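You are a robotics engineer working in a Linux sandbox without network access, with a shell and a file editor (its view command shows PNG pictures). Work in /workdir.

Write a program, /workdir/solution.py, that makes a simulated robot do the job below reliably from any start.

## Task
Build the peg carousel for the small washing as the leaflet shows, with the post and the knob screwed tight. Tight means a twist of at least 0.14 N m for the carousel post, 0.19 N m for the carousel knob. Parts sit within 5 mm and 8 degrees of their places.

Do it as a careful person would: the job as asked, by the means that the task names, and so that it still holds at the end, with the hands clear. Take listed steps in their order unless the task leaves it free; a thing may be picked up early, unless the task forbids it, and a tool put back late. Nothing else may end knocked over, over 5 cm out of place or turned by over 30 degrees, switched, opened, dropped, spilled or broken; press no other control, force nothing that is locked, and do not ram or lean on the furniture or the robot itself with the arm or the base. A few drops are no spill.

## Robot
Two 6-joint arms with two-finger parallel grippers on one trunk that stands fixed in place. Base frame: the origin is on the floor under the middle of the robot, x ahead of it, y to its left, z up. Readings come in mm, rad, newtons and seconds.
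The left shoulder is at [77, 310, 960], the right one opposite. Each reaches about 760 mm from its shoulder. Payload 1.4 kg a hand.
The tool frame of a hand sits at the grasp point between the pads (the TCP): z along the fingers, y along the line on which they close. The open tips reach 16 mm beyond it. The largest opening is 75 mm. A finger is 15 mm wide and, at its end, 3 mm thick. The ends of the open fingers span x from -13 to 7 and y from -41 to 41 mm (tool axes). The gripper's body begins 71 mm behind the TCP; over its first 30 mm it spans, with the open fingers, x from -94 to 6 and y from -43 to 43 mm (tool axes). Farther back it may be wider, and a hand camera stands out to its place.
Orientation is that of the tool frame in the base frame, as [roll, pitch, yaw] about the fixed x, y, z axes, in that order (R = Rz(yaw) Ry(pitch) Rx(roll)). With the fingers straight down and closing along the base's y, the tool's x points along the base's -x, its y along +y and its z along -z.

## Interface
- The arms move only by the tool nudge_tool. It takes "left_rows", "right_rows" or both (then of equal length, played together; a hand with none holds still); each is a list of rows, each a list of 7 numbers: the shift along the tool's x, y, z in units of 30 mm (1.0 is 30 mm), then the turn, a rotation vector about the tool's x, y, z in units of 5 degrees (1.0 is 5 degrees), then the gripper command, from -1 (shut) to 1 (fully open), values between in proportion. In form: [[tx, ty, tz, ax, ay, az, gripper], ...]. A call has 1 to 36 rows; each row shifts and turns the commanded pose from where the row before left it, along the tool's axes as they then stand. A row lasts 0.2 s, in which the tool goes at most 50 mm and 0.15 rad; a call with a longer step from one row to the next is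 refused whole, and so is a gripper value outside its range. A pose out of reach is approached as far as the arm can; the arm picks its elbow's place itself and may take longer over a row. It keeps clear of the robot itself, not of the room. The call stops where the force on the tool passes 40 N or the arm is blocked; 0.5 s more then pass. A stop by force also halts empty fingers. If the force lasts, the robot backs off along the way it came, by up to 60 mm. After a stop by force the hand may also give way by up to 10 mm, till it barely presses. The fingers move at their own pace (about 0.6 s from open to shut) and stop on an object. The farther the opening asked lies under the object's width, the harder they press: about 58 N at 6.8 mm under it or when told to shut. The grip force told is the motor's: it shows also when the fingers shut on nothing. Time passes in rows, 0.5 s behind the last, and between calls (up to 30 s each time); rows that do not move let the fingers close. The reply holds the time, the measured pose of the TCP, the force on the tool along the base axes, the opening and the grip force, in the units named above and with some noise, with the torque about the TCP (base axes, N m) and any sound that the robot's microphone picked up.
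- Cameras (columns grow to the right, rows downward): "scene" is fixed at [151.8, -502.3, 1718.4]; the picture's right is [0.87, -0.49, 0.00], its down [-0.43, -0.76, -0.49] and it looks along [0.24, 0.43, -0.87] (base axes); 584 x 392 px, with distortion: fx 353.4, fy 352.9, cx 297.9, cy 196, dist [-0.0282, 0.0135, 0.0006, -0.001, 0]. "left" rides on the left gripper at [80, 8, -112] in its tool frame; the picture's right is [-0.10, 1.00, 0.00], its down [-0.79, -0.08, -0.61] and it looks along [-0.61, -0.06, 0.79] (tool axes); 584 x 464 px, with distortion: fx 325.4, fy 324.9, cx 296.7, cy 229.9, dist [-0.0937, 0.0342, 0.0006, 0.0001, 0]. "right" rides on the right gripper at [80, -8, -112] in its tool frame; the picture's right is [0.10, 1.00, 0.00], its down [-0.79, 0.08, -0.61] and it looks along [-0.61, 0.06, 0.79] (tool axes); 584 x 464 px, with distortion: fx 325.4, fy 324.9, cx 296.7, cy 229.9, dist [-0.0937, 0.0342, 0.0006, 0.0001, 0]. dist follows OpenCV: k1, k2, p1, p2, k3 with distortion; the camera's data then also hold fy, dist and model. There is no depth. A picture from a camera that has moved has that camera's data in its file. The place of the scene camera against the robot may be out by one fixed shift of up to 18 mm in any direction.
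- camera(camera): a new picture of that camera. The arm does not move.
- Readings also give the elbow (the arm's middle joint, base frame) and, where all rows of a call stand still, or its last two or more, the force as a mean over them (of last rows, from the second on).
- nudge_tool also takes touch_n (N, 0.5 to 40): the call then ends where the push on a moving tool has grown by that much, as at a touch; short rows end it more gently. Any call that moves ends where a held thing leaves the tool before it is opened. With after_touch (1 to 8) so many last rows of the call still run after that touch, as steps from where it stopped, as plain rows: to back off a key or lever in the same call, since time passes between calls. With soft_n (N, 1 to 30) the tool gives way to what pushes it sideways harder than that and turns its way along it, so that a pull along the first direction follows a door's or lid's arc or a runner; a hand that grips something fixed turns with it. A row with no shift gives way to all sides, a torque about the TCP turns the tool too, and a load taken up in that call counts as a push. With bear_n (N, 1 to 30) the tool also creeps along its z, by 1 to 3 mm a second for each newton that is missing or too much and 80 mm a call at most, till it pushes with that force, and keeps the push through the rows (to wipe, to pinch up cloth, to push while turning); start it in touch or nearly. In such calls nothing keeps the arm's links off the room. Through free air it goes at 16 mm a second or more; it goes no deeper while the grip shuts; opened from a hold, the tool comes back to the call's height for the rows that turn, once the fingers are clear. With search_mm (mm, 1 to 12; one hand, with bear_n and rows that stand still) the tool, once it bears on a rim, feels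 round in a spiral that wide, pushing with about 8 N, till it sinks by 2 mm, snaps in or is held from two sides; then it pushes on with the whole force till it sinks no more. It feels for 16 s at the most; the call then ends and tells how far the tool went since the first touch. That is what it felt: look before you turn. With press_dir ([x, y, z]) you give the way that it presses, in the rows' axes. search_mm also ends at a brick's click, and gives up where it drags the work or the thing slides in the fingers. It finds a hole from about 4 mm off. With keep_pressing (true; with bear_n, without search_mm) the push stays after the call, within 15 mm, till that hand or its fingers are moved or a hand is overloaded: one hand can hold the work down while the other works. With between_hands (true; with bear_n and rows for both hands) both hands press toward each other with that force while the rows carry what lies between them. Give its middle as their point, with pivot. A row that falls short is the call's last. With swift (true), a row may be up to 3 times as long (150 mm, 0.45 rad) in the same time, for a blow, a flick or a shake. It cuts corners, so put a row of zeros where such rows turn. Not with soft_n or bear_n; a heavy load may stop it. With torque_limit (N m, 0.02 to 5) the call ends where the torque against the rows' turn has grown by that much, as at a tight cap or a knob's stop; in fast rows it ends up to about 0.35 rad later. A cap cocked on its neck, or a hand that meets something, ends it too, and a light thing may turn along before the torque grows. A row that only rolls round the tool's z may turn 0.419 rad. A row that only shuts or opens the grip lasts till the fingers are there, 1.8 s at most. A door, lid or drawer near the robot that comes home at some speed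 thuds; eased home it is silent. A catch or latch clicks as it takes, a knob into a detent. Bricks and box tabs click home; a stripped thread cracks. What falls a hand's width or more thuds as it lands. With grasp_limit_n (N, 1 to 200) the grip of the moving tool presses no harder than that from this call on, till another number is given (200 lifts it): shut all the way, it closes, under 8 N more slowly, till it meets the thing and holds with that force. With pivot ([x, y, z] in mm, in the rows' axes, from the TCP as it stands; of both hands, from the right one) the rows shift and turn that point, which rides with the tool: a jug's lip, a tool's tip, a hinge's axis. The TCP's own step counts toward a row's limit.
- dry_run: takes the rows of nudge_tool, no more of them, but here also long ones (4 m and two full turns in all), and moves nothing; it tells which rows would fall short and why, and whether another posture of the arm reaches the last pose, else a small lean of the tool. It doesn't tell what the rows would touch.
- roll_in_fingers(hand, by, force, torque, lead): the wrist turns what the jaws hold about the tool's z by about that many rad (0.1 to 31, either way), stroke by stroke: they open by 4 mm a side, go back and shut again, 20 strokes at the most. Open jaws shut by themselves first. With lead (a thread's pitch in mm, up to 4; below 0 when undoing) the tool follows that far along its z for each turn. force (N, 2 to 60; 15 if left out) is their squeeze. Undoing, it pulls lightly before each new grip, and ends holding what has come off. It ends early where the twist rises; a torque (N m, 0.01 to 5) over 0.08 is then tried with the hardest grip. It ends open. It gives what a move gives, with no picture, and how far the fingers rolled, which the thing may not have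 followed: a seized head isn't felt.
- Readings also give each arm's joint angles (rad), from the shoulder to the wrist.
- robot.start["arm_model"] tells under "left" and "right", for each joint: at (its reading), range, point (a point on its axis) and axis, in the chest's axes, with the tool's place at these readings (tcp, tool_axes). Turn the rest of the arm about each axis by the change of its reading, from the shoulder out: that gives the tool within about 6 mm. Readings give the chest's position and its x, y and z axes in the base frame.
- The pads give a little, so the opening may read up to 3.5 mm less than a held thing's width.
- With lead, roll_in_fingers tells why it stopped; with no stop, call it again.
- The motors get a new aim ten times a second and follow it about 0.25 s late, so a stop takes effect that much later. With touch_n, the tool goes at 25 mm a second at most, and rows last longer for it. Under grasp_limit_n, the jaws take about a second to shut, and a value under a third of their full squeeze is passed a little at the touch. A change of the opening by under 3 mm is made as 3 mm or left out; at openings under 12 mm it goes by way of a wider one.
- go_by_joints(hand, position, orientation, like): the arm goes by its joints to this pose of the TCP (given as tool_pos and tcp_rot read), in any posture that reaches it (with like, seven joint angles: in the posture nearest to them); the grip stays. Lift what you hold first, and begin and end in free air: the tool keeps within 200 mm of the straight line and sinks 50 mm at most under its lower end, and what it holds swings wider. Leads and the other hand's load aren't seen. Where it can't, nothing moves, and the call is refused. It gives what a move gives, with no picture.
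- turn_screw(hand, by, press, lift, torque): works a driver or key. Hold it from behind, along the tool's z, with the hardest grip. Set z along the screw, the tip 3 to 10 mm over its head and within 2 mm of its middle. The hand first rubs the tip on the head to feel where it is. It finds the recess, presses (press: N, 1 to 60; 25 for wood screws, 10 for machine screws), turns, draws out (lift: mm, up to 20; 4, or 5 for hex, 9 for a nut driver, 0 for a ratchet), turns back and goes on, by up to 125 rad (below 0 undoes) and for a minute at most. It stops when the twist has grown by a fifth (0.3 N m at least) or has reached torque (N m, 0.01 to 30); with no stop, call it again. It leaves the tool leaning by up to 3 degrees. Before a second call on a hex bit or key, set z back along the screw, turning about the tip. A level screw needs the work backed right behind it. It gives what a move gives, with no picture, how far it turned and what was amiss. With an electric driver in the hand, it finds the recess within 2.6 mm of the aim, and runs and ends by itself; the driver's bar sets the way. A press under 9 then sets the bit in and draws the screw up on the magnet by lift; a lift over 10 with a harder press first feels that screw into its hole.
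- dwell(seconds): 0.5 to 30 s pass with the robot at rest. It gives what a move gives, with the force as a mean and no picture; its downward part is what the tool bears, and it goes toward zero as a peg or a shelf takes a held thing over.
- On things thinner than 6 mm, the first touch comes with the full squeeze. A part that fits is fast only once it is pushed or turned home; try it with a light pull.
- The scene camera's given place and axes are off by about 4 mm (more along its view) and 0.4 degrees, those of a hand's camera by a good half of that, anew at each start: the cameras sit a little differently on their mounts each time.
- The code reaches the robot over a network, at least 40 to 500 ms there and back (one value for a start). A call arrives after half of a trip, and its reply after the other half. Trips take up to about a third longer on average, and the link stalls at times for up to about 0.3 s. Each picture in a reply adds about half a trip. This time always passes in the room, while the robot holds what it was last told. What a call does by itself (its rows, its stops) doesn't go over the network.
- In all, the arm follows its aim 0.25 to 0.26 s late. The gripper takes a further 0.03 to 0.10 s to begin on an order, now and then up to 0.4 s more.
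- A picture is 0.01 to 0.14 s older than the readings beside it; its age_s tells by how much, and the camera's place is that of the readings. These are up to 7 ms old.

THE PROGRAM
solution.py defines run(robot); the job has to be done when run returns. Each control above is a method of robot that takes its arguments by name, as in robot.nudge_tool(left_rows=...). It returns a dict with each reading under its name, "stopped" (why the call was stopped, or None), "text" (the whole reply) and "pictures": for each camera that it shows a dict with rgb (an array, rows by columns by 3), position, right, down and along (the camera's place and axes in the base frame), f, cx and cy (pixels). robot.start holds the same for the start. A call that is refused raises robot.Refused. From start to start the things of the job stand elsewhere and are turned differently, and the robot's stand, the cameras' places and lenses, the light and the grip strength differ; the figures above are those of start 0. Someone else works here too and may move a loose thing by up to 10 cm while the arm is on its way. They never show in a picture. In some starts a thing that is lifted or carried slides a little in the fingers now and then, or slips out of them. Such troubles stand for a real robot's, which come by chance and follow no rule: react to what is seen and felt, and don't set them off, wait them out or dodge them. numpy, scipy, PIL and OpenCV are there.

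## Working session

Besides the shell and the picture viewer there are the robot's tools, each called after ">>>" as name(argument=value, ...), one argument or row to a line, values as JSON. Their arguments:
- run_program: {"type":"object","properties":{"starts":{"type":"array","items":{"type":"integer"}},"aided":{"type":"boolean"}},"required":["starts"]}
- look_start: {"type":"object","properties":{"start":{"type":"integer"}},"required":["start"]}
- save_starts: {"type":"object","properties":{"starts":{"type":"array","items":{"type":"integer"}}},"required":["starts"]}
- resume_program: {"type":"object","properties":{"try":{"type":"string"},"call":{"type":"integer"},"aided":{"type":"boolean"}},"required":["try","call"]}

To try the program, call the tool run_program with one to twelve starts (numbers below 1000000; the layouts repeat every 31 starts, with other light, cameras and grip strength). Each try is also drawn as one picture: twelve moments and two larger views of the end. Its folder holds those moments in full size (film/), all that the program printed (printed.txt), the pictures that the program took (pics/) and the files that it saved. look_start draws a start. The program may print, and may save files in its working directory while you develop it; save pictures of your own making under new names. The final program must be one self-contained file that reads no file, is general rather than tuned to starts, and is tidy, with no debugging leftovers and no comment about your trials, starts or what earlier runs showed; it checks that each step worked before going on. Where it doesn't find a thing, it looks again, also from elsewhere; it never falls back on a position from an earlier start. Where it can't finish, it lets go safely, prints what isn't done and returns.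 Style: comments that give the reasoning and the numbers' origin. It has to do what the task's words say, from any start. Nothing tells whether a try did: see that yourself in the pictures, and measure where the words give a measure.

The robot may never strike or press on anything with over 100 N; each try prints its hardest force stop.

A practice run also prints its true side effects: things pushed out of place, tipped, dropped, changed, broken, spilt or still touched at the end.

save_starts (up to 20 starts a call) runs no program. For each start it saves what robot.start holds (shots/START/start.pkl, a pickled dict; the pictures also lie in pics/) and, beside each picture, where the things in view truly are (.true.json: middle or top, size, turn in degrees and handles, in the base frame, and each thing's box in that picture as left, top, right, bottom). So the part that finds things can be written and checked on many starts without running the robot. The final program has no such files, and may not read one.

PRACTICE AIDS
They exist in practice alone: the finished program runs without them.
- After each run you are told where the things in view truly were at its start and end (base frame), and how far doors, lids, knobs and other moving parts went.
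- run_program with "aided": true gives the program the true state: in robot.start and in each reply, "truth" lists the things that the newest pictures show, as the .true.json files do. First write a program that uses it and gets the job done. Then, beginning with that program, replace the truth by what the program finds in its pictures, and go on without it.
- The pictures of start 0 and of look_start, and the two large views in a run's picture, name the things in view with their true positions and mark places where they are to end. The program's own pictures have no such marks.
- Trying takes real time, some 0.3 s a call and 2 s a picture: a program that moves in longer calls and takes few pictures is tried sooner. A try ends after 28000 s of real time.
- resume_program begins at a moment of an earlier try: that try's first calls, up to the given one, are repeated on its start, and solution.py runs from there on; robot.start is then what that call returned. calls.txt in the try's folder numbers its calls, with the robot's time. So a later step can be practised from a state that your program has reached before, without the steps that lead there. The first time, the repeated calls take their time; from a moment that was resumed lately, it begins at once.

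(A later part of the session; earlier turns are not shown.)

```bash
cd /workdir/dev; cat src/e_finder.py; cat src/c_picture.py
```

```text
# ---------------------------------------------------------------------------- finding things

KIT = {"dish": 1, "arm": 6, "knob": 1, "peg": 6, "hub": 1, "disc": 1, "foot": 1, "post": 1}  # the surest to find first
# The ways a part rests on a flat floor, each with the yaws in which it looks different.
ROUND, HALVES = [0], (range(0, 180, 6), range(180, 360, 6))
RESTS = {kind: [(np.eye(4), ROUND)] for kind in ("dish", "knob", "disc", "foot")}
RESTS["hub"] = [(np.eye(4), range(0, 60, 6))]
# An arm lies with its eye on a rest, with its eye on the floor, or on either side.
RESTS["arm"] = list(itertools.product([np.eye(4), at(-48.5) @ turn(y=10.4) @ at(48.5)]
                                      + [at(z=6.8) @ turn(y=-1.8) @ turn(x=side) for side in (-90, 90)], HALVES))
RESTS["peg"] = [(np.eye(4), range(0, 180, 30))] + [
    (at(z=half) @ turn(y=90 - (10.5 - half) * 1.15) @ turn(z=roll), range(0, 360, 12)) for half, roll in ((6.5, 0), (4.9, 90))]
RESTS["post"] = [(np.eye(4), ROUND)] + [(at(z=11) @ turn(y=90), yaws) for yaws in HALVES]
TRAYS = {"arm tray": ("arm", ARM_RESTS), "peg tray": ("peg", PEG_HOLDERS)}
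YAW_SIGMA = {"arm": 5, "hub": 5, "peg": 20}  # the other parts are round


class Finder:
    """Searches one picture of a hand camera for the things that the world doesn't know."""
    CELL = 16  # px of the halved picture: so far a shape can be shifted and still look the same

    def __init__(self, world, picture, side, openings, least_share):
        self.world, self.picture, self.side, self.openings = world, picture, side, openings
        self.least_share = least_share  # of a thing has to show; where much is hidden, a wrong pose may fit as well
        self.small = picture.halved()
        self.hints = []  # places where something may be that has to be seen from nearer or from another side

    def known(self):
        return [t for t in self.world.things if t.kind in KIT and not t.doubted]

    def prepare(self, kind):
        """Maps of the kind's colour and of edges, kept to where the table isn't hidden by the hands or by known parts."""
        small = self.small
        small.pose = self.world.tool(self.side) @ self.world.mount(self.side)
        height, width = small.rgb.shape[:2]
        points = small.on_level(np.stack(np.meshgrid(np.arange(width), np.arange(height)), -1), TRAY_Z)
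        bodies = self.world.bodies(self.side, self.openings, [t for t in self.world.things if t not in self.known()])
        free = np.zeros((height, width), np.float32)
        free.flat[unhidden(apply(inv(small.pose), points), bodies)] = 1
        self.tints = np.pad(small.colour_map(SHAPES[kind].colour) * free, small.PAD)[None]
        self.edges = small.edge_maps() * np.pad(cv2.dilate(free, np.ones((3, 3))), small.PAD)

    def matches(self, kind, pixel, reach):
        """For each way to rest, the best (score, pixel, pose) of a part whose middle shows within reach of a pixel."""
        shape, small, found = SHAPES[kind], self.small, []

        def resting(u, yaw):
            spot = small.on_level(u, TRAY_Z + middle[2])[0]
            return at(*small.on_level(u, self.world.floor(spot, kind) + middle[2])[0], yaw) @ at(*-middle) @ rest

        for rest, yaws in RESTS[kind]:
            middle, best = apply(rest, shape.middle), (0,)
            frame = inv(small.pose) @ resting(pixel, 0) @ inv(rest) @ at(*middle)
            for yaw in yaws:
                T = frame @ at(yaw=yaw) @ at(*-middle) @ rest
                u = small.pixels(apply(T, shape.core))
                share = small.shifted_mean(self.tints, np.zeros(len(u), int), u, reach)
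                if share.max() > 0.45:
                    points, tangents = shape.own_edges(inv(T)[:3, 3], 100)
                    u, normals, _ = small.edge_pixels(apply(T, points), tangents @ T[:3, :3].T)
                    scores = small.shifted_mean(self.edges, small.bins(normals), u, reach) * share
                    shift = np.array(np.unravel_index(scores.argmax(), scores.shape))[::-1] - reach
                    best = max(best, (scores.max(), pixel + shift, yaw), key=lambda b: b[0])
            if best[0] > 0.2:
                found.append((*best[:2], resting(*best[1:])))
        return found

    def guesses(self, kind):
        """The matches of all cells that hold some of the kind's colour and are near enough to tell, the best first."""
        small, reach, found = self.small, self.CELL, []
        for y, x in itertools.product(*(range(reach, n + reach, 2 * reach) for n in small.rgb.shape[:2])):
            around = self.tints[0, y + small.PAD - 2 * reach:, x + small.PAD - 2 * reach:][:4 * reach, :4 * reach]
            if np.linalg.norm(small.on_level((x, y), TRAY_Z)[0] - small.pose[:3, 3]) < 620 and around.sum() > 12:
                found += self.matches(kind, np.array([x, y]), reach)
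        return sorted(found, key=lambda f: -f[0])

    def trial(self, kind, T):
        """Adds a thing at about T and fits it. Its direction from the camera is known better than its place."""
        world, middle = self.world, SHAPES[kind].middle
        A = adjoint(inv(T) @ at(*apply(T, middle)))
        lies = tilt_of(T) > 45
        noise = spread([100, 100, 1 if lies else 0.15], [2 * lies + 0.2] * 2 + [5 if lies else YAW_SIGMA.get(kind, 0.01)])
        thing = world.add(kind, T, A @ noise @ A.T)
        X, rates = world.in_camera(self.side, thing)
        rates = self.picture.pixel_rates(apply(X, middle)) @ X[:3, :3] @ np.c_[np.eye(3), -skew(middle)] @ rates
        world.measure(rates, np.zeros(2), 3.0)
        others = world.bodies(self.side, self.openings, [t for t in world.things if t is thing or t.doubted])
        if kind == "peg" and not lies and not world.one("peg tray"):
            others.append((SLEEVE, X))
        return thing, world.fit(self.picture, self.side, thing, others)

    def merit(self, kind, T):
        """The quality of the fit near T, 0 if it's of another colour; and how much of it is in the open."""
        thing, fit = self.trial(kind, T)
        self.world.remove(thing)
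        hands = self.world.bodies(self.side, self.openings, self.world.things)
        in_view = len(seen_edges(self.picture, thing.shape, fit.pose(), hands)[0]) / max(fit.count, 1)
        return fit.quality * (fit.colour > 0.5 and fit.share() > 0.35), fit.share() * in_view

    def find(self, kind):
        """Adds new things of a kind one by one, as each makes the camera's pose surer for the next."""
        world, core, done = self.world, SHAPES[kind].core, []

        def taken(T):
            return any(np.mean(t.shape.distance(apply(inv(world.place(t)) @ T, core)) < 3) > 0.25 for t in self.known())

        if len(world.all(kind, doubted=False)) == KIT[kind]:
            return
        self.prepare(kind)
        for _, pixel, _ in self.guesses(kind):
            if len(world.all(kind, doubted=False)) == KIT[kind] or len(done) > KIT[kind] + 5:
                return
            if any(np.linalg.norm(pixel - u) < 5 for u in done):
                continue
            tried = [(*self.merit(kind, T), T) for _, _, T in self.matches(kind, pixel, 5) if not taken(T)]
            if not tried:
                continue
            done.append(pixel)
            note("find", kind, pixel, " ".join("%.2f/%.1f/%.0f" % (m, s, tilt_of(T)) for m, s, T in tried))
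            merit, share, T = max(tried, key=lambda t: t[0] - 0.03 * (tilt_of(t[2]) > 5))  # most parts stand upright
            middle = apply(T, SHAPES[kind].middle)
            sure = merit > 0.66 and np.linalg.norm(middle - self.small.pose[:3, 3]) < (560 if kind in UNMISTAKABLE else 460)
            if kind == "arm":  # its long bar matches in any pose, so the best one has to stand out
                rival = max((m for m, _, other in tried if np.linalg.norm(rotvec(T[:3, :3].T @ other[:3, :3])) > 0.5), default=0)
                sure = sure and merit > max(0.77, rival + 0.06)
            if not sure or share < self.least_share:
                self.hints += [middle] if merit > 0.5 else []
            else:
                thing, fit = self.trial(kind, T)
                world.accept(fit)
                if len(world.all(kind)) > KIT[kind]:
                    world.remove(min(world.all(kind, doubted=True), key=lambda t: apart(t.T, thing.T)))
                self.prepare(kind)

    def find_tray(self, name):
        """Finds a tray by the parts that stand in its places; where several poses suit them, by its own edges."""
        world, (kind, places) = self.world, TRAYS[name]
        standing = [t for t in world.all(kind) if tilt_of(t.T) < 5]
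        if world.one(name) or len(standing) < 4:
            return
        real, nominal = np.array([t.T[:2, 3] for t in standing]), np.array([T[:2, 3] for T in places])
        poses = {}
        for yaw, spot, place in itertools.product(range(0, 360, 4), real, nominal):
            gaps = cdist(real - spot, (nominal - place) @ at(yaw=yaw)[:2, :2].T)
            pairs = np.argwhere(gaps < 12)
            if len(pairs) >= 4:
                a, b = real[pairs[:, 0]] @ [1, 1j], nominal[pairs[:, 1]] @ [1, 1j]
                turning = np.exp(1j * np.angle(np.vdot(b - b.mean(), a - a.mean())))
                middle = a.mean() - turning * b.mean()
                T = at(middle.real, middle.imag, TRAY_Z, np.angle(turning) / DEG)
                poses[pairs.tobytes()] = T, len(pairs)
        best = (0,)
        most = max((count for _, count in poses.values()), default=0)
        for T, count in (p for p in poses.values() if p[1] == most):
            on_it = sum((np.abs(apply(inv(T), t.T[:3, 3])[:2]) < (130, 165)).all() for t in self.known())
            if kind == "peg" or sum(abs(wrap(yaw_of(t.T) - yaw_of(T))) < 20 for t in standing) >= 4:
                tray = self.add_tray(name, T, standing[0])
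                fit = world.fit(self.picture, self.side, tray, world.bodies(self.side, self.openings, [tray]))
                world.remove(tray)
                note("tray", name, T[:2, 3], yaw_of(T), count, on_it, fit.quality)
                best = max(best, (fit.quality + 0.1 * on_it, fit.quality, T), key=lambda b: b[0])
        if best[0] and best[1] > 0.3:
            tray = self.add_tray(name, best[2], standing[0])
            for thing, place in itertools.product(standing if kind == "peg" else (), places):
                if apart(thing.T, tray.T @ place) < 8:
                    world.seat(thing, tray, place, spread([0.6, 0.6, 0.1], [1.5, 1.5, 3]))
            world.see(self.picture, self.side, self.openings, [tray])

    def add_tray(self, name, T, beside):
        tray = self.world.add(name, T, np.zeros((6, 6)))
        self.world.seat(tray, beside, inv(beside.T) @ T, np.zeros((6, 6)))
        rates = np.diag([1.0, 1, 0, 0, 0, 0]) @ self.world.place_rates(tray)  # it shares the part's level error only
        self.world.redefine(tray, T, rates, spread([2.5, 2.5, 0.1], [0.05, 0.05, 1.5]))
        return tray

    def find_post(self):
        """The post is too plain for the search in cells, so it is tried in its holder first."""
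        tray = self.world.one("peg tray")
        if tray and not self.world.one("post"):
            post = self.world.add("post", tray.T @ POST_HOLDER, np.zeros((6, 6)))
            self.world.seat(post, tray, POST_HOLDER, spread([1, 1, 0.1], [1.2, 1.2, 0.01]))
            self.world.see(self.picture, self.side, self.openings, [post])
            post.doubted = not post.sight

    def find_all(self):
        for kind in KIT:
            if kind == "post":
                for name in TRAYS:
                    self.find_tray(name)
                self.find_post()
            if kind != "post" or self.world.one("post"):
                self.find(kind)


# ---------------------------------------------------------------------------------- pictures

class Picture:
    """A picture with its lens model and the measures of edges and colours that the fits need."""
    BINS, PAD = 12, 96

    def __init__(self, data):
        self.rgb = data["rgb"]
        self.focal, self.centre = np.array([data["f"], data["fy"]]), np.array([data["cx"], data["cy"]])
        self.dist = np.array(data["dist"], float)
        u, _, v = np.linalg.svd(np.array([data["right"], data["down"], data["along"]], float).T)
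        self.given = pose(u @ v, data["position"])
        self.pose = self.given
        self.smooth = cv2.GaussianBlur(self.rgb.astype(np.float32), (0, 0), 0.6)
        self.maps = {}

    def halved(self):
        """The picture at half the size, in which a shape matches though it is some percent too large or small."""
        small = copy.copy(self)
        small.rgb = cv2.resize(self.rgb, None, fx=0.5, fy=0.5, interpolation=cv2.INTER_AREA)
        small.focal, small.centre, small.maps = self.focal / 2, (self.centre - 0.5) / 2, {}
        small.smooth = small.rgb.astype(np.float32)
        return small

    def pixels(self, X):
        """Where points of the camera's frame show."""
        n = X[..., :2] / np.maximum(X[..., 2:], 1e-3)
        x, y = n[..., 0], n[..., 1]
        r = np.minimum(x * x + y * y, 3)
        k1, k2, p1, p2 = self.dist[:4]
        g = 1 + k1 * r + k2 * r * r
        return self.centre + self.focal * np.stack(
            [x * g + 2 * p1 * x * y + p2 * (r + 2 * x * x), y * g + p1 * (r + 2 * y * y) + 2 * p2 * x * y], -1)

    def project(self, points):
        return self.pixels(apply(inv(self.pose), points))

    def on_level(self, pixels, z):
        """Where the rays through these pixels meet the height z."""
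        K = np.array([[self.focal[0], 0, self.centre[0]], [0, self.focal[1], self.centre[1]], [0, 0, 1]])
        n = cv2.undistortPoints(np.array(pixels, float).reshape(-1, 1, 2), K, self.dist).reshape(-1, 2)
        rays = np.c_[n, np.ones(len(n))] @ self.pose[:3, :3].T
        return self.pose[:3, 3] + rays * ((z - self.pose[2, 3]) / np.minimum(rays[:, 2], -1e-3))[:, None]

    def shows(self, u, margin=4):
        return ((u > margin) & (u < np.array(self.rgb.shape[1::-1]) - 1 - margin)).all(-1)

    @staticmethod
    def sample(image, u):
        u = np.clip(u, -10, 2000).astype(np.float32)
        if u.ndim == 2:
            return Picture.sample(image, u[:, None])[:, 0]
        return cv2.remap(image, u[..., 0], u[..., 1], cv2.INTER_LINEAR, borderMode=cv2.BORDER_REPLICATE)

    def edge_pixels(self, X, tangents):
        """For edge points: the pixel, the normal there, and the pixels that 1 mm of the edge takes up."""
        u = self.pixels(X)
        t = (self.pixels(X + 0.1 * tangents) - u) * 10
        length = np.maximum(np.linalg.norm(t, axis=-1), 1e-9)
        return u, np.stack([-t[..., 1], t[..., 0]], -1) / length[..., None], length

    def pixel_rates(self, X):
        """How the pixels of points move for each mm along the camera's axes."""
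        u = self.pixels(X)
        return np.stack([self.pixels(X + 0.01 * e) - u for e in np.eye(3)], -1) * 100

    def find_edges(self, u, normals, reach):
        """The offset along its normal of the likeliest edge near each pixel, and its contrast."""
        k = int(2 * reach) + 3
        d = np.arange(-k, k + 1) * 0.5
        grid, along = u[:, None] + d[None, :, None] * normals[:, None], normals[:, None, ::-1] * [1, -1]
        colour = sum(self.sample(self.smooth, grid + s * along) for s in (-1, 0, 1)) / 3
        g, d = np.linalg.norm(colour[:, 2:] - colour[:, :-2], axis=2), d[1:-1]
        peak = (g[:, 1:-1] >= g[:, :-2]) & (g[:, 1:-1] > g[:, 2:])
        merit = peak * np.minimum(g[:, 1:-1], 25) * np.exp(-0.5 * (d[1:-1] / (0.6 * reach)) ** 2)
        i, j = np.arange(len(u)), merit.argmax(1) + 1
        a, b, c = g[i, j - 1], g[i, j], g[i, j + 1]
        return d[j] + 0.25 * np.clip((a - c) / np.minimum(a - 2 * b + c, -1e-6), -1, 1), b * (merit.max(1) > 0)

    def edge_maps(self):
        """For each of 12 directions, how much each pixel (padded) looks like an edge with that normal."""
        if "edges" not in self.maps:
            image = cv2.GaussianBlur(self.smooth, (0, 0), 0.9)
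            gx, gy = cv2.Sobel(image, -1, 1, 0) / 8, cv2.Sobel(image, -1, 0, 1) / 8
            xx, yy, xy = (gx * gx).sum(2), (gy * gy).sum(2), (gx * gy).sum(2)
            g, angle = np.sqrt(xx + yy), 0.5 * np.arctan2(2 * xy, xx - yy)
            maps = [g / (g + 6) * np.square(np.square(np.square(np.cos(angle - np.float32(np.pi * k / self.BINS)))))
                    for k in range(self.BINS)]
            self.maps["edges"] = np.stack([np.pad(m, self.PAD) for m in maps])
        return self.maps["edges"]

    def bins(self, normals):
        return np.round(np.arctan2(normals[..., 1], normals[..., 0]) / np.pi * self.BINS).astype(int) % self.BINS

    def shifted_mean(self, maps, layers, u, reach):
        """The mean of padded maps at the pixels u, for each shift of up to reach pixels."""
        total = np.zeros((2 * reach + 1,) * 2, np.float32)
        near = self.shows(u, reach + 1 - self.PAD)
        for k, (x, y) in zip(layers[near], np.round(u[near]).astype(int) + self.PAD):
            total += maps[k, y - reach:y + reach + 1, x - reach:x + reach + 1]
        return total / len(u)

    def colour_map(self, colour):
        """0 to 1 for each pixel. The bounds part teal and yellow from the brown wood and the grey trays."""
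        if colour not in self.maps:
            r, g, b = cv2.split(self.smooth + 4)
            if colour == "teal":
                level = np.minimum((g - r) / g - 0.10, (b - r) / g - 0.04) * 12
            elif colour == "yellow":
                level = np.minimum((g - b) / g - 0.2 - 1.2 * np.maximum(0.86 - g / r, 0), g / r - 0.66) * 12
            else:
                level = np.minimum(np.minimum(b, g) / r - 0.6, r / g - 0.85) * 12 * (g > 70)
            self.maps[colour] = np.clip(level, 0, 1)
        return self.maps[colour]


def unhidden(X, bodies):
    """The indices of the points X (camera frame) that none of the bodies (shape, pose there) hides."""
    keep = np.arange(len(X))
    for shape, T in bodies:
        corners = apply(T, shape.corners)
        if not len(keep) or not len(corners) or corners[:, 2].max() < 0:
            continue
        near = np.arange(len(keep))
        if corners[:, 2].min() > 5:
            box, x = corners[:, :2] / corners[:, 2:], X[keep, :2] / X[keep, 2:]
            near = np.flatnonzero((x > box.min(0)).all(1) & (x < box.max(0)).all(1))
        if len(near):
            back = inv(T)
            keep = np.delete(keep, near[shape.hides(back[:3, 3], apply(back, X[keep[near]]))])
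    return keep


def seen_edges(picture, shape, T, others):
    """The edge points and tangents (in its own frame) that show of a shape at T in the camera's frame."""
    points, tangents = shape.edges(inv(T)[:3, 3])
    X = apply(T, points)
    u, _, length = picture.edge_pixels(X, tangents @ T[:3, :3].T)
    keep = np.flatnonzero((X[:, 2] > 20) & picture.shows(u) & (length * X[:, 2] > 0.25 * picture.focal[0]))
    keep = keep[unhidden(X[keep], [(shape, T)] + others)]
    return points[keep], tangents[keep]


def colour_share(picture, shape, T, others):
    """The share of a shape's unhidden core that shows its colour; 1 where that can't be told."""
    if shape.colour is None:
        return 1.0
    X = apply(T, shape.core)
    X = X[(X[:, 2] > 20) & picture.shows(picture.pixels(X))]
    X = X[unhidden(X, others)]
    return float(picture.sample(picture.colour_map(shape.colour), picture.pixels(X)).mean()) if len(X) > 3 else 1.0


class Fit:
    """The pose of a shape against the camera that best joins its edges with a guess and its covariance.

    step is the change from the guess, in the shape's axes. info and pull are the edges' own normal
    equations for that step, and quality is the share of the edges that were found where they belong.
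    """
    EDGE_SIGMA = 0.7  # px; an edge point scatters by 0.3 px, but neighbours err alike

    def __init__(self, picture, shape, guess, cov, others):
        self.picture, self.shape, self.guess, self.others = picture, shape, guess, others
        self.root = np.linalg.cholesky(cov + spread(1e-3, 1e-3))
        self.step, self.quality, self.colour, self.reach = np.zeros(6), 0.0, 0.0, 0
        self.points, self.tangents = seen_edges(picture, shape, guess, others)
        self.count = len(self.points)
        if self.count < 12:
            return
        trials = [self.refine(step, reaches) for step, reaches in self.starts()]
        self.step = max(trials, key=lambda t: t[0] - 0.002 * self.surprise(t[1]) ** 2)[1]
        self.points, self.tangents = seen_edges(picture, shape, self.pose(), others)
        self.count = len(self.points)
        if self.count >= 12:
            self.quality, self.step, self.info, self.pull = self.refine(self.step, (2, 1.5))
            self.colour = colour_share(picture, shape, self.pose(), others)

    def pose(self, step=None):
        return self.guess @ from_step(self.step if step is None else step)

    def surprise(self, step):
        """The length of a step in standard deviations of the guess."""
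        return np.linalg.norm(np.linalg.solve(self.root, step))

    def good(self, least=0):
        """More is asked of a wide search or an unlikely result. Shade can take the colour from pale parts only."""
        wide = np.clip((self.reach - 8) / 12, 0, 1)
        least = max(least, 0.52 + 0.13 * wide, min(0.06 * self.surprise(self.step) + 0.34, 0.8))
        return self.quality > least and (self.colour > 0.3 + 0.3 * wide or self.shape.colour == "pale")

    def share(self):
        """How much of the shape is in the picture and not hidden by others."""
        return self.count / len(self.shape.own_edges(inv(self.pose())[:3, 3], 10000)[0])

    def rates(self, T, points):
        """How the pixels of points move with a step of the shape: n by 2 by 6."""
        J = self.picture.pixel_rates(apply(T, points)) @ T[:3, :3]
        return np.concatenate([J, np.cross(points[:, None], J)], 2)

    def starts(self):
        """Steps to refine from: a search over shifts in the picture and over the largest other motions."""
        every = slice(None, None, 1 + len(self.points) // 150)
        points, tangents = self.points[every], self.tangents[every]
        G = self.rates(self.guess, points) @ self.root
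        shift = G.mean(0)
        rest = (G - shift).reshape(-1, 6)
        sizes, modes = np.linalg.eigh(rest.T @ rest / len(points))
        sizes = np.sqrt(np.maximum(sizes, 0))
        shift_cov = shift @ shift.T + 0.25 * np.eye(2)
        self.reach = reach = int(min(3.5 * np.sqrt(np.linalg.eigvalsh(shift_cov)[1]) + 1, 70))
        if reach < 4 and sizes[-1] < 0.8:
            return [(np.zeros(6), (3, 2))]
        grids = [np.linspace(-2, 2, 1 + 2 * min(int(size * 0.8), most)) if size > 1.25 else [0]
                 for size, most in zip(sizes[:-4:-1], (4, 2, 1))]
        offsets = np.stack(np.meshgrid(*[np.arange(-reach, reach + 1)] * 2), -1)
        found = []
        for weights in itertools.product(*grids):
            z = modes[:, :-4:-1] @ weights
            z -= shift.T @ np.linalg.solve(shift_cov, shift @ z)
            T = self.pose(self.root @ z)
            u, normals, _ = self.picture.edge_pixels(apply(T, points), tangents @ T[:3, :3].T)
            scores = self.picture.shifted_mean(self.picture.edge_maps(), self.picture.bins(normals), u, reach)
            scores -= 0.003 * (((offsets @ np.linalg.inv(shift_cov)) * offsets).sum(-1) + z @ z)
            for _ in range(2):
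                best = offsets[np.unravel_index(scores.argmax(), scores.shape)]
                found.append((scores.max(), best, self.root @ (z + shift.T @ np.linalg.solve(shift_cov, best))))
                scores[np.abs(offsets - best).max(-1) < 5] = -1
        found.sort(key=lambda f: -f[0])
        rivals = [f for f in found if np.abs(f[1] - found[0][1]).max() >= 5 and f[0] > 0.7 * found[0][0]]
        return [(f[2], (4, 3, 3, 2, 2) if sizes[-1] > 1 else (3, 2, 2)) for f in found[:2] + rivals[:2]]

    def refine(self, step, reaches):
        for reach in reaches:
            T = self.pose(step)
            u, normals, length = self.picture.edge_pixels(apply(T, self.points), self.tangents @ T[:3, :3].T)
            offset, contrast = self.picture.find_edges(u, normals, reach)
            J = np.einsum("nk,nkj->nj", normals, self.rates(T, self.points))
            J -= np.c_[J[:, :3] @ skew(step[3:]), J[:, :3] @ skew(step[:3]) + J[:, 3:] @ skew(step[3:])] / 2  # the step's own bend
            room = np.minimum(length * self.shape.spacing / 3, 1)  # samples closer than 3 px tell the same
            trust = room * np.clip((contrast - 2) / 14, 0, 1) * self.picture.shows(u) / self.EDGE_SIGMA ** 2
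            target, miss = offset + J @ step, offset
            for _ in range(3):
                weight = trust / (1 + (3 * miss / reach) ** 2) ** 2
                info, pull = J.T @ (J * weight[:, None]), J.T @ (weight * target)
                step = self.root @ np.linalg.solve(np.eye(6) + self.root.T @ info @ self.root, self.root.T @ pull)
                miss = target - J @ step
        quality = np.sum(room * np.clip((contrast - 2) / 6, 0, 1) * np.exp(-miss ** 2)) / room.sum()
        return float(quality), step, info, pull
```

```bash
cd /workdir/dev; cat src/d_world.py; cat src/f_hands.py
```

```text
# -------------------------------------------------------------------------------- the filter

UNMISTAKABLE = ("foot", "dish", "hub", "disc")  # large, and there is only one of each
# How far (mm, degrees) each fitted part strays from its seat: a quarter of the most that the play of its fit allows.
LOOSENESS = {"dish": (0.4, 0.1), "post": (0.2, 0.08), "hub": (0.25, 0.5), "arm": (0.3, 1.4), "disc": (0.3, 0.5),
             "knob": (0.3, 0.2), "peg": (0.35, 1.2)}
TENON = at(TENON_X, 0, 11)  # about this point an arm rocks in its socket


class Thing:
    """A part or a tray. T is its pose in the base frame, or in the tool frame of the hand that holds it."""

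    def __init__(self, kind, T, index):
        self.kind, self.shape, self.T, self.index = kind, SHAPES[kind], T, index
        self.holder = None
        self.fitted = False  # it is on the carousel,
        self.parent, self.seat = None, None  # at this seat in that part's frame
        self.doubted = False  # it is no longer where T says; it stays an obstacle there till it is found again
        self.sight = None  # what the newest picture showed of it: True, False (it isn't there) or None

    def lies(self):
        return tilt_of(self.T) > 45


class World:
    """An error-state Kalman filter over the poses of all things and the errors of both arms.

    An arm's errors are: an offset of each joint, a shift of its base, the sag of each joint under the
    arm's weight, the seat of its camera, some play in each joint that fades as the arm moves on, and
    the noise of the newest reading.
    """
    OFFSET, SHIFT, SAG, SEAT, PLAY, NOISE = (slice(*s) for s in itertools.pairwise((0, 6, 9, 15, 21, 27, 33)))
    PLAY_SIGMA = np.array([0.1, 0.1, 0.12, 0.15, 0.2, 0.25]) * DEG
    NOISE_SIGMA = np.r_[[0.17] * 3, [0.04 * DEG] * 3]
    # The task gives 2 to 6 degrees at the hand (mostly from the wrist), and 2 mm and 0.25 degrees for a camera.
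    PRIOR = np.r_[np.array([0.7, 1, 1.3, 3, 2.5, 2.5]) * DEG, [9] * 3, 1e-5, 0.003, 0.003, 0.01, 0.01, 0.01,
                  [2.2] * 3, [0.25 * DEG] * 3, PLAY_SIGMA, NOISE_SIGMA]

    def __init__(self, joints):
        self.joints, self.anchors = dict(joints), dict(joints)  # the newest readings, and those that the play holds for
        self.index = {side: np.arange(33) + 33 * k for k, side in enumerate(BASES)}
        self.errors = {side: np.zeros(33) for side in BASES}
        self.cov = np.diag(np.tile(self.PRIOR, 2) ** 2)
        self.things = []
        self.charted = TABLE_Z + 225  # below this height there may be things not yet found; the post is the tallest

    # The arms

    def fading(self, side, q):
        return np.exp(-np.abs(q - self.anchors[side]).sum() / 0.8)

    def bent(self, side, q, torques):
        e = self.errors[side]
        return e[self.OFFSET] + e[self.SAG] * torques + e[self.PLAY] * self.fading(side, q)

    def true_chain(self, side, q):
        """chain() as the arm truly stands when its joints read q."""
        T, points, axes = chain(side, q + self.bent(side, q, weight_torques(*chain(side, q))))
        shift = self.errors[side][self.SHIFT]
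        return moved(T, shift), points + shift, axes

    def tool(self, side):
        return self.true_chain(side, self.joints[side])[0] @ from_step(self.errors[side][self.NOISE])

    def joints_for(self, side, T):
        """What the joints have to read for the tool to be truly at T."""
        true = joints_for(side, moved(T, -self.errors[side][self.SHIFT]))
        torques = weight_torques(*chain(side, true))
        return true - self.bent(side, true - self.bent(side, true, torques), torques)

    def rough_joints(self, side, T):
        e = self.errors[side]
        return joints_for(side, at(*-e[self.SHIFT]) @ T) - e[self.OFFSET]

    def joint_room(self, side, q):
        """The commands end at the joints' read range, and the stops are where the joints truly are."""
        return np.minimum(joint_room(q), joint_room(q + self.errors[side][self.OFFSET] * [0, 0, 0, 1, 1, 1]))

    def forget(self, side, part, keep, sigma):
        index = self.index[side][part]
        self.errors[side][part] *= keep
        self.cov[index] *= keep
        self.cov[:, index] *= keep
        self.cov[index, index] += (1 - keep ** 2) * sigma ** 2

    def follow(self, side, q):
        """Takes a new reading of the joints."""
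        self.forget(side, self.NOISE, 0, self.NOISE_SIGMA)
        self.joints[side] = q

    def anchor(self, side):
        """Lets the play fade by the net way since it was last needed, so that a run-up there and back loses none."""
        if self.anchors[side] is not self.joints[side]:
            self.forget(side, self.PLAY, self.fading(side, self.joints[side]), self.PLAY_SIGMA)
            self.anchors[side] = self.joints[side]

    def tool_rates(self, side):
        """The step of the tool, in its own axes, for a change of the state."""
        self.anchor(side)
        q = self.joints[side]
        T, points, axes = self.true_chain(side, q)
        back = T[:3, :3].T
        J = np.r_[back @ np.cross(axes, T[:3, 3] - points).T, back @ axes.T]
        rates = np.zeros((6, len(self.cov)))
        rates[:, self.index[side]] = np.c_[J, np.r_[back, np.zeros((3, 3))], J * weight_torques(*chain(side, q)),
                                           np.zeros((6, 6)), J, np.eye(6)]
        return rates

    def mount(self, side):
        return MOUNTS[side] @ from_step(self.errors[side][self.SEAT])

    # The things

    def all(self, kind, **state):
        return [t for t in self.things if t.kind == kind and all(getattr(t, k) == v for k, v in state.items())]

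    def one(self, kind):
        return next(iter(self.all(kind)), None)

    def place(self, thing):
        return self.tool(thing.holder) @ thing.T if thing.holder else thing.T

    def unit(self, index):
        return np.eye(len(self.cov))[index]

    def place_rates(self, thing):
        rates = self.unit(thing.index)
        return rates + adjoint(inv(thing.T)) @ self.tool_rates(thing.holder) if thing.holder else rates

    def redefine(self, thing, T, rates, noise, holder=None):
        """Gives a thing a new pose whose error is rates times the state's error, plus noise."""
        row = rates @ self.cov
        own = row @ rates.T + noise
        self.cov[thing.index], self.cov[:, thing.index] = row, row.T
        self.cov[np.ix_(thing.index, thing.index)] = own
        thing.T, thing.holder = T, holder

    def add(self, kind, T, noise):
        thing = Thing(kind, T, np.arange(6) + len(self.cov))
        self.cov = np.pad(self.cov, (0, 6))
        self.things.append(thing)
        self.reset(thing, T, noise)
        return thing

    def remove(self, thing):
        self.cov = np.delete(np.delete(self.cov, thing.index, 0), thing.index, 1)
        self.things.remove(thing)
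        for other in self.things:
            other.index = other.index - 6 * (other.index[0] > thing.index[0])

    def floor(self, point, kind=None):
        """The height on which a part at that point would rest. Till the trays are found, all but the foot is on one."""
        trays = self.all("arm tray") + self.all("peg tray")
        over = any((np.abs(apply(inv(tray.T), point)[:2]) < (130, 165)).all() for tray in trays)
        return TRAY_Z if over or len(trays) < 2 and kind != "foot" else TABLE_Z

    def reset(self, thing, T, noise):
        self.redefine(thing, T, np.zeros((6, len(self.cov))), noise)

    def seat(self, thing, parent, T, noise):
        """The thing now lies at T in its parent's frame."""
        self.redefine(thing, parent.T @ T, adjoint(inv(T)) @ self.unit(parent.index), noise)

    def take(self, thing, side, noise):
        T = inv(self.tool(side)) @ self.place(thing)
        self.redefine(thing, T, self.place_rates(thing) - adjoint(inv(T)) @ self.tool_rates(side), noise, side)

    def leave(self, thing, noise):
        self.redefine(thing, self.place(thing), self.place_rates(thing), noise)

    def loosen(self, things, noise, frame=None, motion=np.eye(4)):
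        """The things have moved as one body, by a motion with that noise, both in the given frame."""
        frame = things[0].T if frame is None else frame
        rates = np.zeros((len(self.cov), 6))
        for thing in things:
            T = frame @ motion @ inv(frame) @ thing.T
            thing.T = pose(rot(rotvec(T[:3, :3])), T[:3, 3])  # the detour keeps rounding errors from growing
            rates[thing.index] = adjoint(inv(thing.T) @ frame)
        self.cov += rates @ noise @ rates.T

    def update(self, rates, info, pull):
        """Takes in a measurement of rates times the state, given by its normal equations."""
        across = self.cov @ rates.T
        gain = across @ np.linalg.inv(np.eye(len(info)) + info @ rates @ across)
        change = gain @ pull
        self.cov -= gain @ info @ across.T
        self.cov = (self.cov + self.cov.T) / 2
        for side in BASES:
            self.errors[side] += change[self.index[side]]
        for thing in self.things:
            thing.T = thing.T @ from_step(change[thing.index])

    def measure(self, rates, values, sigmas):
        info = np.diag(1 / np.square(np.ones(len(rates)) * sigmas))
        self.update(np.array(rates), info, info @ values)

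    # Pictures

    def in_camera(self, side, thing):
        """A thing's pose in a hand camera's frame and its rates; the tool frame itself for no thing."""
        mount = self.mount(side)
        if thing is None:
            T, rates = inv(mount), np.zeros((6, len(self.cov)))
        elif thing.holder == side:
            T, rates = inv(mount) @ thing.T, self.unit(thing.index)
        else:
            T = inv(self.tool(side) @ mount) @ self.place(thing)
            rates = self.place_rates(thing) - adjoint(inv(mount @ T)) @ self.tool_rates(side)
        return T, rates - adjoint(inv(T)) @ self.unit(self.index[side][self.SEAT])

    def bodies(self, side, openings, but=()):
        """All that may hide something from a hand's camera, with the poses in that camera's frame."""
        back = inv(self.tool(side) @ self.mount(side))
        return ([(cached(hand_outline, round(openings[s])), back @ self.tool(s)) for s in BASES]
                + [(t.shape, back @ self.place(t)) for t in self.things if t not in but and t.kind != "leaflet"])

    def fit(self, picture, side, thing, others, extra=0, shape=None):
        T, rates = self.in_camera(side, thing)
        fit = Fit(picture, shape or thing.shape, T, rates @ self.cov @ rates.T + extra, others)
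        fit.state_rates = rates
        return fit

    def see(self, picture, side, openings, focus=(), most=8):
        """Fits the things in focus, those held and so many of the largest that a hand camera's picture shows."""
        for thing in self.things:
            thing.sight = None
            if thing.holder:
                self.loosen([thing], spread(0.08, 0.08), np.eye(4))
        if openings[side] > 40:
            fit = self.fit(picture, side, None, [], shape=finger_edges(openings[side]))
            if fit.quality > 0.55:
                self.accept(fit)
        sizes = {}
        for thing in self.things:
            T = self.in_camera(side, thing)[0]
            points = seen_edges(picture, thing.shape, T, self.bodies(side, openings, [thing]))[0]
            if len(points) >= 12 and np.linalg.norm(T[:3, 3]) < (600 if thing.kind in UNMISTAKABLE else 470):
                sizes[thing] = np.sum(thing.shape.spacing / apply(T, points)[:, 2]) * (thing.kind != "leaflet")
        order = sorted(filter(sizes.get, sizes), key=sizes.get, reverse=True)
        order = order[:most] + [t for t in order[most:] if t in focus or t.holder]
        # Each fit narrows the search for the next, so those that might take a neighbour for themselves come last.
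        for thing in sorted(order, key=lambda t: t.kind not in UNMISTAKABLE):
            others = self.bodies(side, openings, [thing])
            fit = self.fit(picture, side, thing, others)
            if fit.count >= 12 and not fit.good() and (thing in focus or thing.holder):
                fit = self.fit_wider(picture, side, thing, others) or fit
            if fit.count >= 12:
                thing.sight = fit.good(0.7 if thing.doubted else 0)
                if thing.sight:
                    self.accept(fit)
                loose = not thing.holder and not thing.fitted and not (thing.kind == "foot" and self.carousel()[1:])
                if thing.shape.colour and loose and fit.share() > 0.5:
                    thing.doubted = not thing.sight and (thing.doubted or min(fit.quality, fit.colour) < 0.33)
        picture.pose = self.tool(side) @ self.mount(side)

    def carousel(self):
        return self.all("foot") + [t for t in self.things if t.fitted]

    def rotor(self):
        """The parts that turn on the post."""
        return [t for t in self.things if t.fitted and t.kind in ("hub", "arm", "peg")]

    def spun(self, thing, angle):
        """Where a thing would be with the hub turned by that angle."""
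        if angle and thing in self.rotor():
            hub = self.one("hub").T
            return hub @ at(yaw=angle) @ inv(hub) @ thing.T
        return self.place(thing)

    def freedoms(self, thing):
        """The ways in which a thing may have moved unseen, the likeliest first: (what moves, frame, noise)."""
        if thing.holder:
            return [([thing], np.eye(4), spread(5, 4))]
        if thing not in self.carousel():
            return [([thing], at(*thing.T[:3, 3]), spread([7, 7, 0], [0, 0, 7]))]
        slid = [(self.carousel(), self.one("foot").T, spread([mm, mm, 0], 0)) for mm in (7, 18)]
        if thing.kind == "post":  # its two long edges would match any others
            return []
        if thing not in self.rotor():
            return slid
        spun = (self.rotor(), self.one("hub").T, spread(0, [0, 0, 12 if thing.kind == "hub" else 5]))
        if thing.kind == "hub":
            return [spun, *slid]
        if thing.kind == "arm":
            return [([thing, *self.all("peg", parent=thing)], thing.T @ TENON, spread(0.5, 3)), spun]
        return [([thing], thing.T, spread([1, 1, 5], 3)), spun]

    def fit_wider(self, picture, side, thing, others):
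        """Looks for a thing as if it had moved in each of the ways that it can; None if it hasn't."""
        for group, frame, noise in self.freedoms(thing):
            A = adjoint(inv(thing.T) @ frame)
            if self.fit(picture, side, thing, others, A @ noise @ A.T).good(0.62):
                self.loosen(group, noise, frame)
                return self.fit(picture, side, thing, others)
        return None

    def sweep(self, picture, side, openings, things, motions):
        """Of these motions (base frame), the one after which most of the things' cores show their colour."""
        frames = inv(self.tool(side) @ self.mount(side)) @ np.array(motions)
        hands, hits, shown = self.bodies(side, openings, self.things), 0, 0
< truncated lines 303-416 >
...))
        for shape, back in self.bodies:
            p = apply(back, centres)
            near = np.linalg.norm(np.maximum(np.maximum(shape.low - p, p - shape.high), 0), axis=1) - radii < gap
            if near.any():
                gap = min(gap, (shape.distance(p[near]) - radii[near]).min())
        return gap


class Hand:
    """One arm. Its poses are true ones; the filter's errors turn them into what has to be commanded."""
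    LAG = np.array([0.1, 0.22, 0.17, 0.6, 0.5, 0.55]) * DEG  # friction leaves a moving joint so far behind
    LEVERS = np.array([450, 450, 400, 250, 170, 100])  # mm that the hand goes for a rad of each joint

    def __init__(self, rig, side):
        self.rig, self.world, self.side = rig, rig.world, side
        self.command, self.sure = read_pose(rig.reply, side), False  # the robot's commanded pose
        self.asked = 75.0  # the opening that the fingers are told
        self.width, self.home = 0.0, None  # the width that they gripped last, and that thing's place from the peg tray
        self.idle_twists = [0.05]  # what it reads about the upright (N m) after turning a free screw
        self.way = np.zeros(6)  # the way (-1 to 1) that each joint is told to lead
        self.bias, self.arrivals, self.run_up = np.zeros(6), 0, None  # what the arrivals at this place have taught

    @property
    def other(self):
        return self.rig.hands["left" if self.side == "right" else "right"]

    @property
    def held(self):
        return next((t for t in self.world.things if t.holder == self.side), None)

    def holds(self):
        """Whether the fingers still stand on a thing of the width that they took; the pads give by up to 3.5 mm."""
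        return self.reading("opening") > max(self.width - 5, 0.6)

    def reading(self, name):
        return self.rig.reply[f"{self.side}_{name}"]

    def tool(self):
        return self.world.tool(self.side)

    def joints(self, T):
        return self.world.joints_for(self.side, T)

    def reaches(self, T, spare=0.02):
        return self.world.joint_room(self.side, self.joints(T)) > spare

    def outline(self, opening=None):
        """The hand's balls and those of its load, in the tool frame."""
        balls, load = cached(hand_balls, round(self.reading("opening") if opening is None else opening)), self.held
        return np.r_[balls, np.c_[apply(load.T, load.shape.skin), np.zeros(len(load.shape.skin))]] if load else balls

    def balls(self, q):
        """Fewer and larger balls, for the whole arm with its load when the joints read q."""
        T, points, axes = self.world.true_chain(self.side, q)
        local = self.outline()
        local = np.r_[local[local[:, 3] > 10][::2], local[local[:, 3] <= 10][::9] + [0, 0, 0, 6], [(-10, 0, -10, 20)]]
        return np.r_[np.c_[apply(T, local[:, :3]), local[:, 3]], link_balls(points, axes)]

    # Commands

    def send(self, path, **options):
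        """Plays these joint angles, one for each row, and tells why the robot stopped, if it did."""
        poses, last = [], self.command
        for q in path:
            poses += between(last, chain(self.side, q)[0], 46, 8)
            last = poses[-1]
        for first in range(0, len(poses), 36):
            rows = []
            for T in poses[first:first + 36]:
                step = to_step(inv(self.command) @ T)
                rows.append([float(v) for v in (*step[:3] / 30, *step[3:] / DEG / 5, self.asked / 37.5 - 1)])
                self.command = T
            reply = self.rig.call("nudge_tool", **{self.side + "_rows": rows}, **options)
            if reply["stopped"]:  # the robot then takes the measured pose for its command
                self.command, self.sure = read_pose(reply, self.side), False
                return reply["stopped"]
            if any(name.startswith(self.side + " hand out of reach") for name in reply):
                self.command = chain(self.side, self.world.joints[self.side] + self.bias + self.way * self.LAG)[0]
                self.sure = False
                raise Trouble("the arm fell short of a pose")
        return None

    def step_to(self, q):
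        """A short way by the joints. It ends twice as exactly as rows do, and sets the command that rows start from."""
        T = chain(self.side, q)[0]
        try:
            reply = self.rig.call("go_by_joints", hand=self.side, position=T[:3, 3].tolist(), like=self.reading("joint angles"),
                                  orientation=Rotation.from_matrix(T[:3, :3]).as_euler("xyz").tolist())
        except self.rig.robot.Refused:
            return self.send([q])
        self.command, self.sure = read_pose(reply, self.side) if reply["stopped"] else T, not reply["stopped"]
        return reply["stopped"]

    def settle(self):
        """The robot's command isn't told, so after a stop it is set anew."""
        if not self.sure:
            self.step_to(self.commanded())

    def commanded(self):
        return joints_for(self.side, self.command)

    def set_opening(self, opening, **options):
        self.asked = float(np.clip(opening, 0, 75))
        self.send([self.commanded()], **options)

    def glide(self, poses, **options):
        """Follows these poses, one for each row, with each joint told to lead by its friction's lag."""
        path, last = [], self.commanded() - self.bias - self.way * self.LAG
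        for T in poses:
            q = self.joints(T)
            self.way = np.clip(self.way + (q - last) / (0.15 * DEG), -1, 1)
            path.append(q + self.bias + self.way * self.LAG)
            last = q
        return self.send(path, **options)

    def aim(self):
        """The true pose that the command stands for."""
        return self.world.true_chain(self.side, self.commanded() - self.bias - self.way * self.LAG)[0]

    def slide(self, T, pace=12, **options):
        return self.glide(between(self.aim(), T, pace, pace / 3), **options)

    def arrive(self, T, point=(0, 0, 0), onward=-UP):
        """Brings a point of the tool frame to its place at T, along onward, and learns from the miss.

        Only a joint that has been moving for a while lags by the same angle each time. So the run-up of
        12 mm also turns the tool about the point, in the way that moves even the idlest joint the most.
        """
        if np.abs((self.joints(T) - self.world.joints[self.side]) * self.LEVERS).max() > 70:  # too far to go unchecked
            self.travel(moved(T, -12 * onward))
        if self.run_up is None:
            pivot = at(*apply(T, point))
            starts = self.world.rough_joints(self.side, np.array(
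                [moved(pivot @ turn(*a) @ inv(pivot) @ T, -12 * onward) for a in itertools.product((-1.6, 0, 1.6), repeat=3)]))
            ways = self.world.rough_joints(self.side, T) - starts
            self.run_up = ways[np.argmax((np.abs(ways) / (self.LAG + 0.5 * DEG)).min(1) + np.minimum(
                self.world.joint_room(self.side, starts) - 0.02, 0) * 100 - np.abs(ways).max(1) / (20 * DEG))]
        q, self.way = self.joints(T), np.sign(self.run_up)
        lead = self.way * self.LAG
        if self.send([q + self.bias - self.run_up - lead]) or self.step_to(q + self.bias + lead):
            raise Trouble("the hand met something")
        self.rig.call("dwell", seconds=0.6)  # that move replies while the arm still has 2 mm to go
        self.arrivals += 1
        self.bias = np.clip(self.bias + max(1 / self.arrivals, 0.4) * (q - self.world.joints[self.side]), -1.2 * DEG, 1.2 * DEG)

    def creep(self, T, depth):
        """Goes on from an arrival at T as its run-up went, in steps so short that the wrist keeps up."""
        q = self.joints(T) + self.bias + self.way * self.LAG
        for share in np.linspace(0, depth / 12, int(depth / 0.8) + 2)[1:]:
            if self.step_to(q + share * self.run_up):
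                raise Trouble("the hand met something")

    # Ways through the room

    def waypoints(self, T):
        """Joint angles for poses near T: back along the fingers, higher up and farther in or out."""
        out = (T[:3, 3] - BASES[self.side]) * [1, 1, 0]
        radius = np.linalg.norm(out)
        shifts = [up * UP - inward * out / radius for up in (0, 35, 80, 140, 220) for inward in (-50, 0, 50, 110, 190)
                  if radius - inward > 170 and (up or inward)]
        for shift in shifts + [T[:3, :3] @ v for v in ((0, 0, -30), (0, 0, -70), (50, 0, -10), (-50, 0, -10))]:
            for pitch in (0, 15, 30, 45):
                q = self.joints(pose(rot(np.cross(out, UP) / radius * pitch * DEG) @ T[:3, :3], T[:3, 3] + shift))
                if self.world.joint_room(self.side, q) > 0.03:
                    yield q
                    break

    def route(self, goal, room, scatter):
        """A short and roomy way to these joint angles as stretches (from, to, gaps on the way); None if there is none.

        It leads over the waypoints of both ends and so many poses that are scattered round them by chance.
        """
        local, ends = self.outline(), np.array([self.world.joints[self.side], goal])
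        end_gaps = np.array([room.clearance(q, local) for q in ends])
        nodes = [*ends]
        for end, gap in zip(ends, end_gaps):
            nodes += [q for q in self.waypoints(self.world.true_chain(self.side, end)[0]) if room.clearance(q, local) > 12]
            near = (end + self.rig.random.normal(size=6) * size / self.LEVERS for size in np.tile((12, 25, 50, 90), 5 * scatter))
            nodes += itertools.islice((q for q in near if self.world.joint_room(self.side, q) > 0.02
                                       and room.clearance(q, local) > min(gap + 5, 14)), scatter)
        lengths = cdist(np.array(nodes) * self.LEVERS, np.array(nodes) * self.LEVERS) + 40  # a corner costs time
        cost, stretches = lengths + 80, {}  # a stretch that has been checked is preferred

        def toll(a, b):
            """12 mm cover the arm's lag and swing, and 28 mm the map's errors too; the ends may be tighter."""
            way = np.linspace(a, b, int(np.linalg.norm((b - a) * self.LEVERS) / 14) + 3)
            far = cdist(way * self.LEVERS, ends * self.LEVERS)
            gaps = np.zeros(len(way))
            for i in np.argsort(-(np.arange(len(way)) * 0.618 % 1)):  # in scattered order, to meet an obstacle early
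                gaps[i] = room.clearance(way[i], local)
                if gaps[i] < min(12, *(end_gaps - 1 + 0.1 * far[i])):
                    return np.inf, None
            wanted = np.minimum(28, (end_gaps + 0.35 * far).min(1))
            return 0.6 * np.sum(np.maximum(wanted - gaps, 0) ** 2), (a, b, gaps)

        while len(stretches) < 2500:
            length, before = dijkstra(cost, indices=1, return_predecessors=True)
            if np.isinf(length[0]):
                break
            path = [0]
            while path[-1] != 1:
                path.append(before[path[-1]])
            edges = list(itertools.pairwise(path))
            for edge in edges:
                if edge not in stretches:
                    extra, stretches[edge] = toll(*(nodes[i] for i in edge))
                    cost[edge] = cost[edge[::-1]] = lengths[edge] + extra
                    if extra > 80:
                        break
            else:
                return [stretches[edge] for edge in edges]
        return None

    def travel(self, T, opening=None):
        """Goes to T by a clear way, slowly at corners and in tight places, with the narrower of both openings."""
        goal, room = self.joints(T), Room(self)
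        if not self.reaches(T, 0) or room.clearance(goal, self.outline(opening)) < -3:
            raise NoWay("there is no room for the hand")
        self.settle()
        if opening is not None and opening < self.asked - 3:
            self.set_opening(opening)
        stretches = self.route(goal, room, 0) or self.route(goal, room, 40)
        if stretches is None:
            raise NoWay("there is no clear way for the hand")
        self.way, self.bias, self.arrivals, self.run_up = np.zeros(6), np.zeros(6), 0, None
        path = []
        for a, b, gaps in stretches:
            along = np.linspace(0, np.linalg.norm((b - a) * self.LEVERS) + 1e-6, len(gaps))
            limits = np.clip(1.6 * gaps, 10, 46)  # mm a row
            limits[[0, -1]] = 7
            paces = np.sqrt((limits ** 2 + 20 * np.abs(along[:, None] - along)).min(1))  # 10 mm a row faster with each row
            times = np.r_[0, np.cumsum(2 * np.diff(along) / (paces[1:] + paces[:-1]))]
            rows = np.linspace(0, times[-1], int(times[-1]) + 2)[1:]
            path += [a + t * (b - a) for t in np.interp(rows, times, along / along[-1])]
        if self.send(path):
            raise Trouble("the hand met something")
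        if opening is not None and opening > self.asked:
            self.set_opening(opening)


class Rig:
    """The robot's two hands and cameras, with the filter that is fed by them."""

    def __init__(self, robot):
        self.robot, self.reply, self.random = robot, robot.start, np.random.default_rng(0)
        self.world = World({side: joints_for(side, read_pose(self.reply, side)) for side in BASES})
        self.hands = {side: Hand(self, side) for side in BASES}
        self.offsets = {side: [] for side in BASES}
        for side in BASES:
            self.follow_camera(side, Picture(self.reply["pictures"][side]))

    def call(self, name, **arguments):
        self.reply = getattr(self.robot, name)(**arguments)
        for side in BASES:
            self.world.follow(side, joints_for(side, read_pose(self.reply, side)))
        return self.reply

    def openings(self):
        return {side: hand.reading("opening") for side, hand in self.hands.items()}

    def follow_camera(self, side, picture):
        """A camera's place is the newest reading of its arm, but for a fixed offset of about 1 mm in the base frame."""
        T, read = picture.given @ inv(MOUNTS[side]), read_pose(self.reply, side)
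        self.offsets[side].append(np.r_[read[:3, 3] - T[:3, 3], rotvec(read[:3, :3] @ T[:3, :3].T)])
        offset = np.median(self.offsets[side], 0)
        self.world.follow(side, joints_for(side, pose(rot(offset[3:]) @ T[:3, :3], T[:3, 3] + offset[:3])))

    def shoot(self, hand):
        picture = Picture(self.robot.camera(camera=hand.side)["pictures"][hand.side])
        self.follow_camera(hand.side, picture)
        return picture

    def look(self, hands, *focus, most=8):
        """Takes a picture with each hand and fits what they show; a thing is in sight if any of them shows it."""
        sights = {}
        for hand, picture in [(hand, self.shoot(hand)) for hand in hands]:
            self.world.see(picture, hand.side, self.openings(), focus, most)
            sights.update({t: t.sight or sights.get(t, False) for t in self.world.things if t.sight is not None})
        for thing, sight in sights.items():
            thing.sight = sight
```

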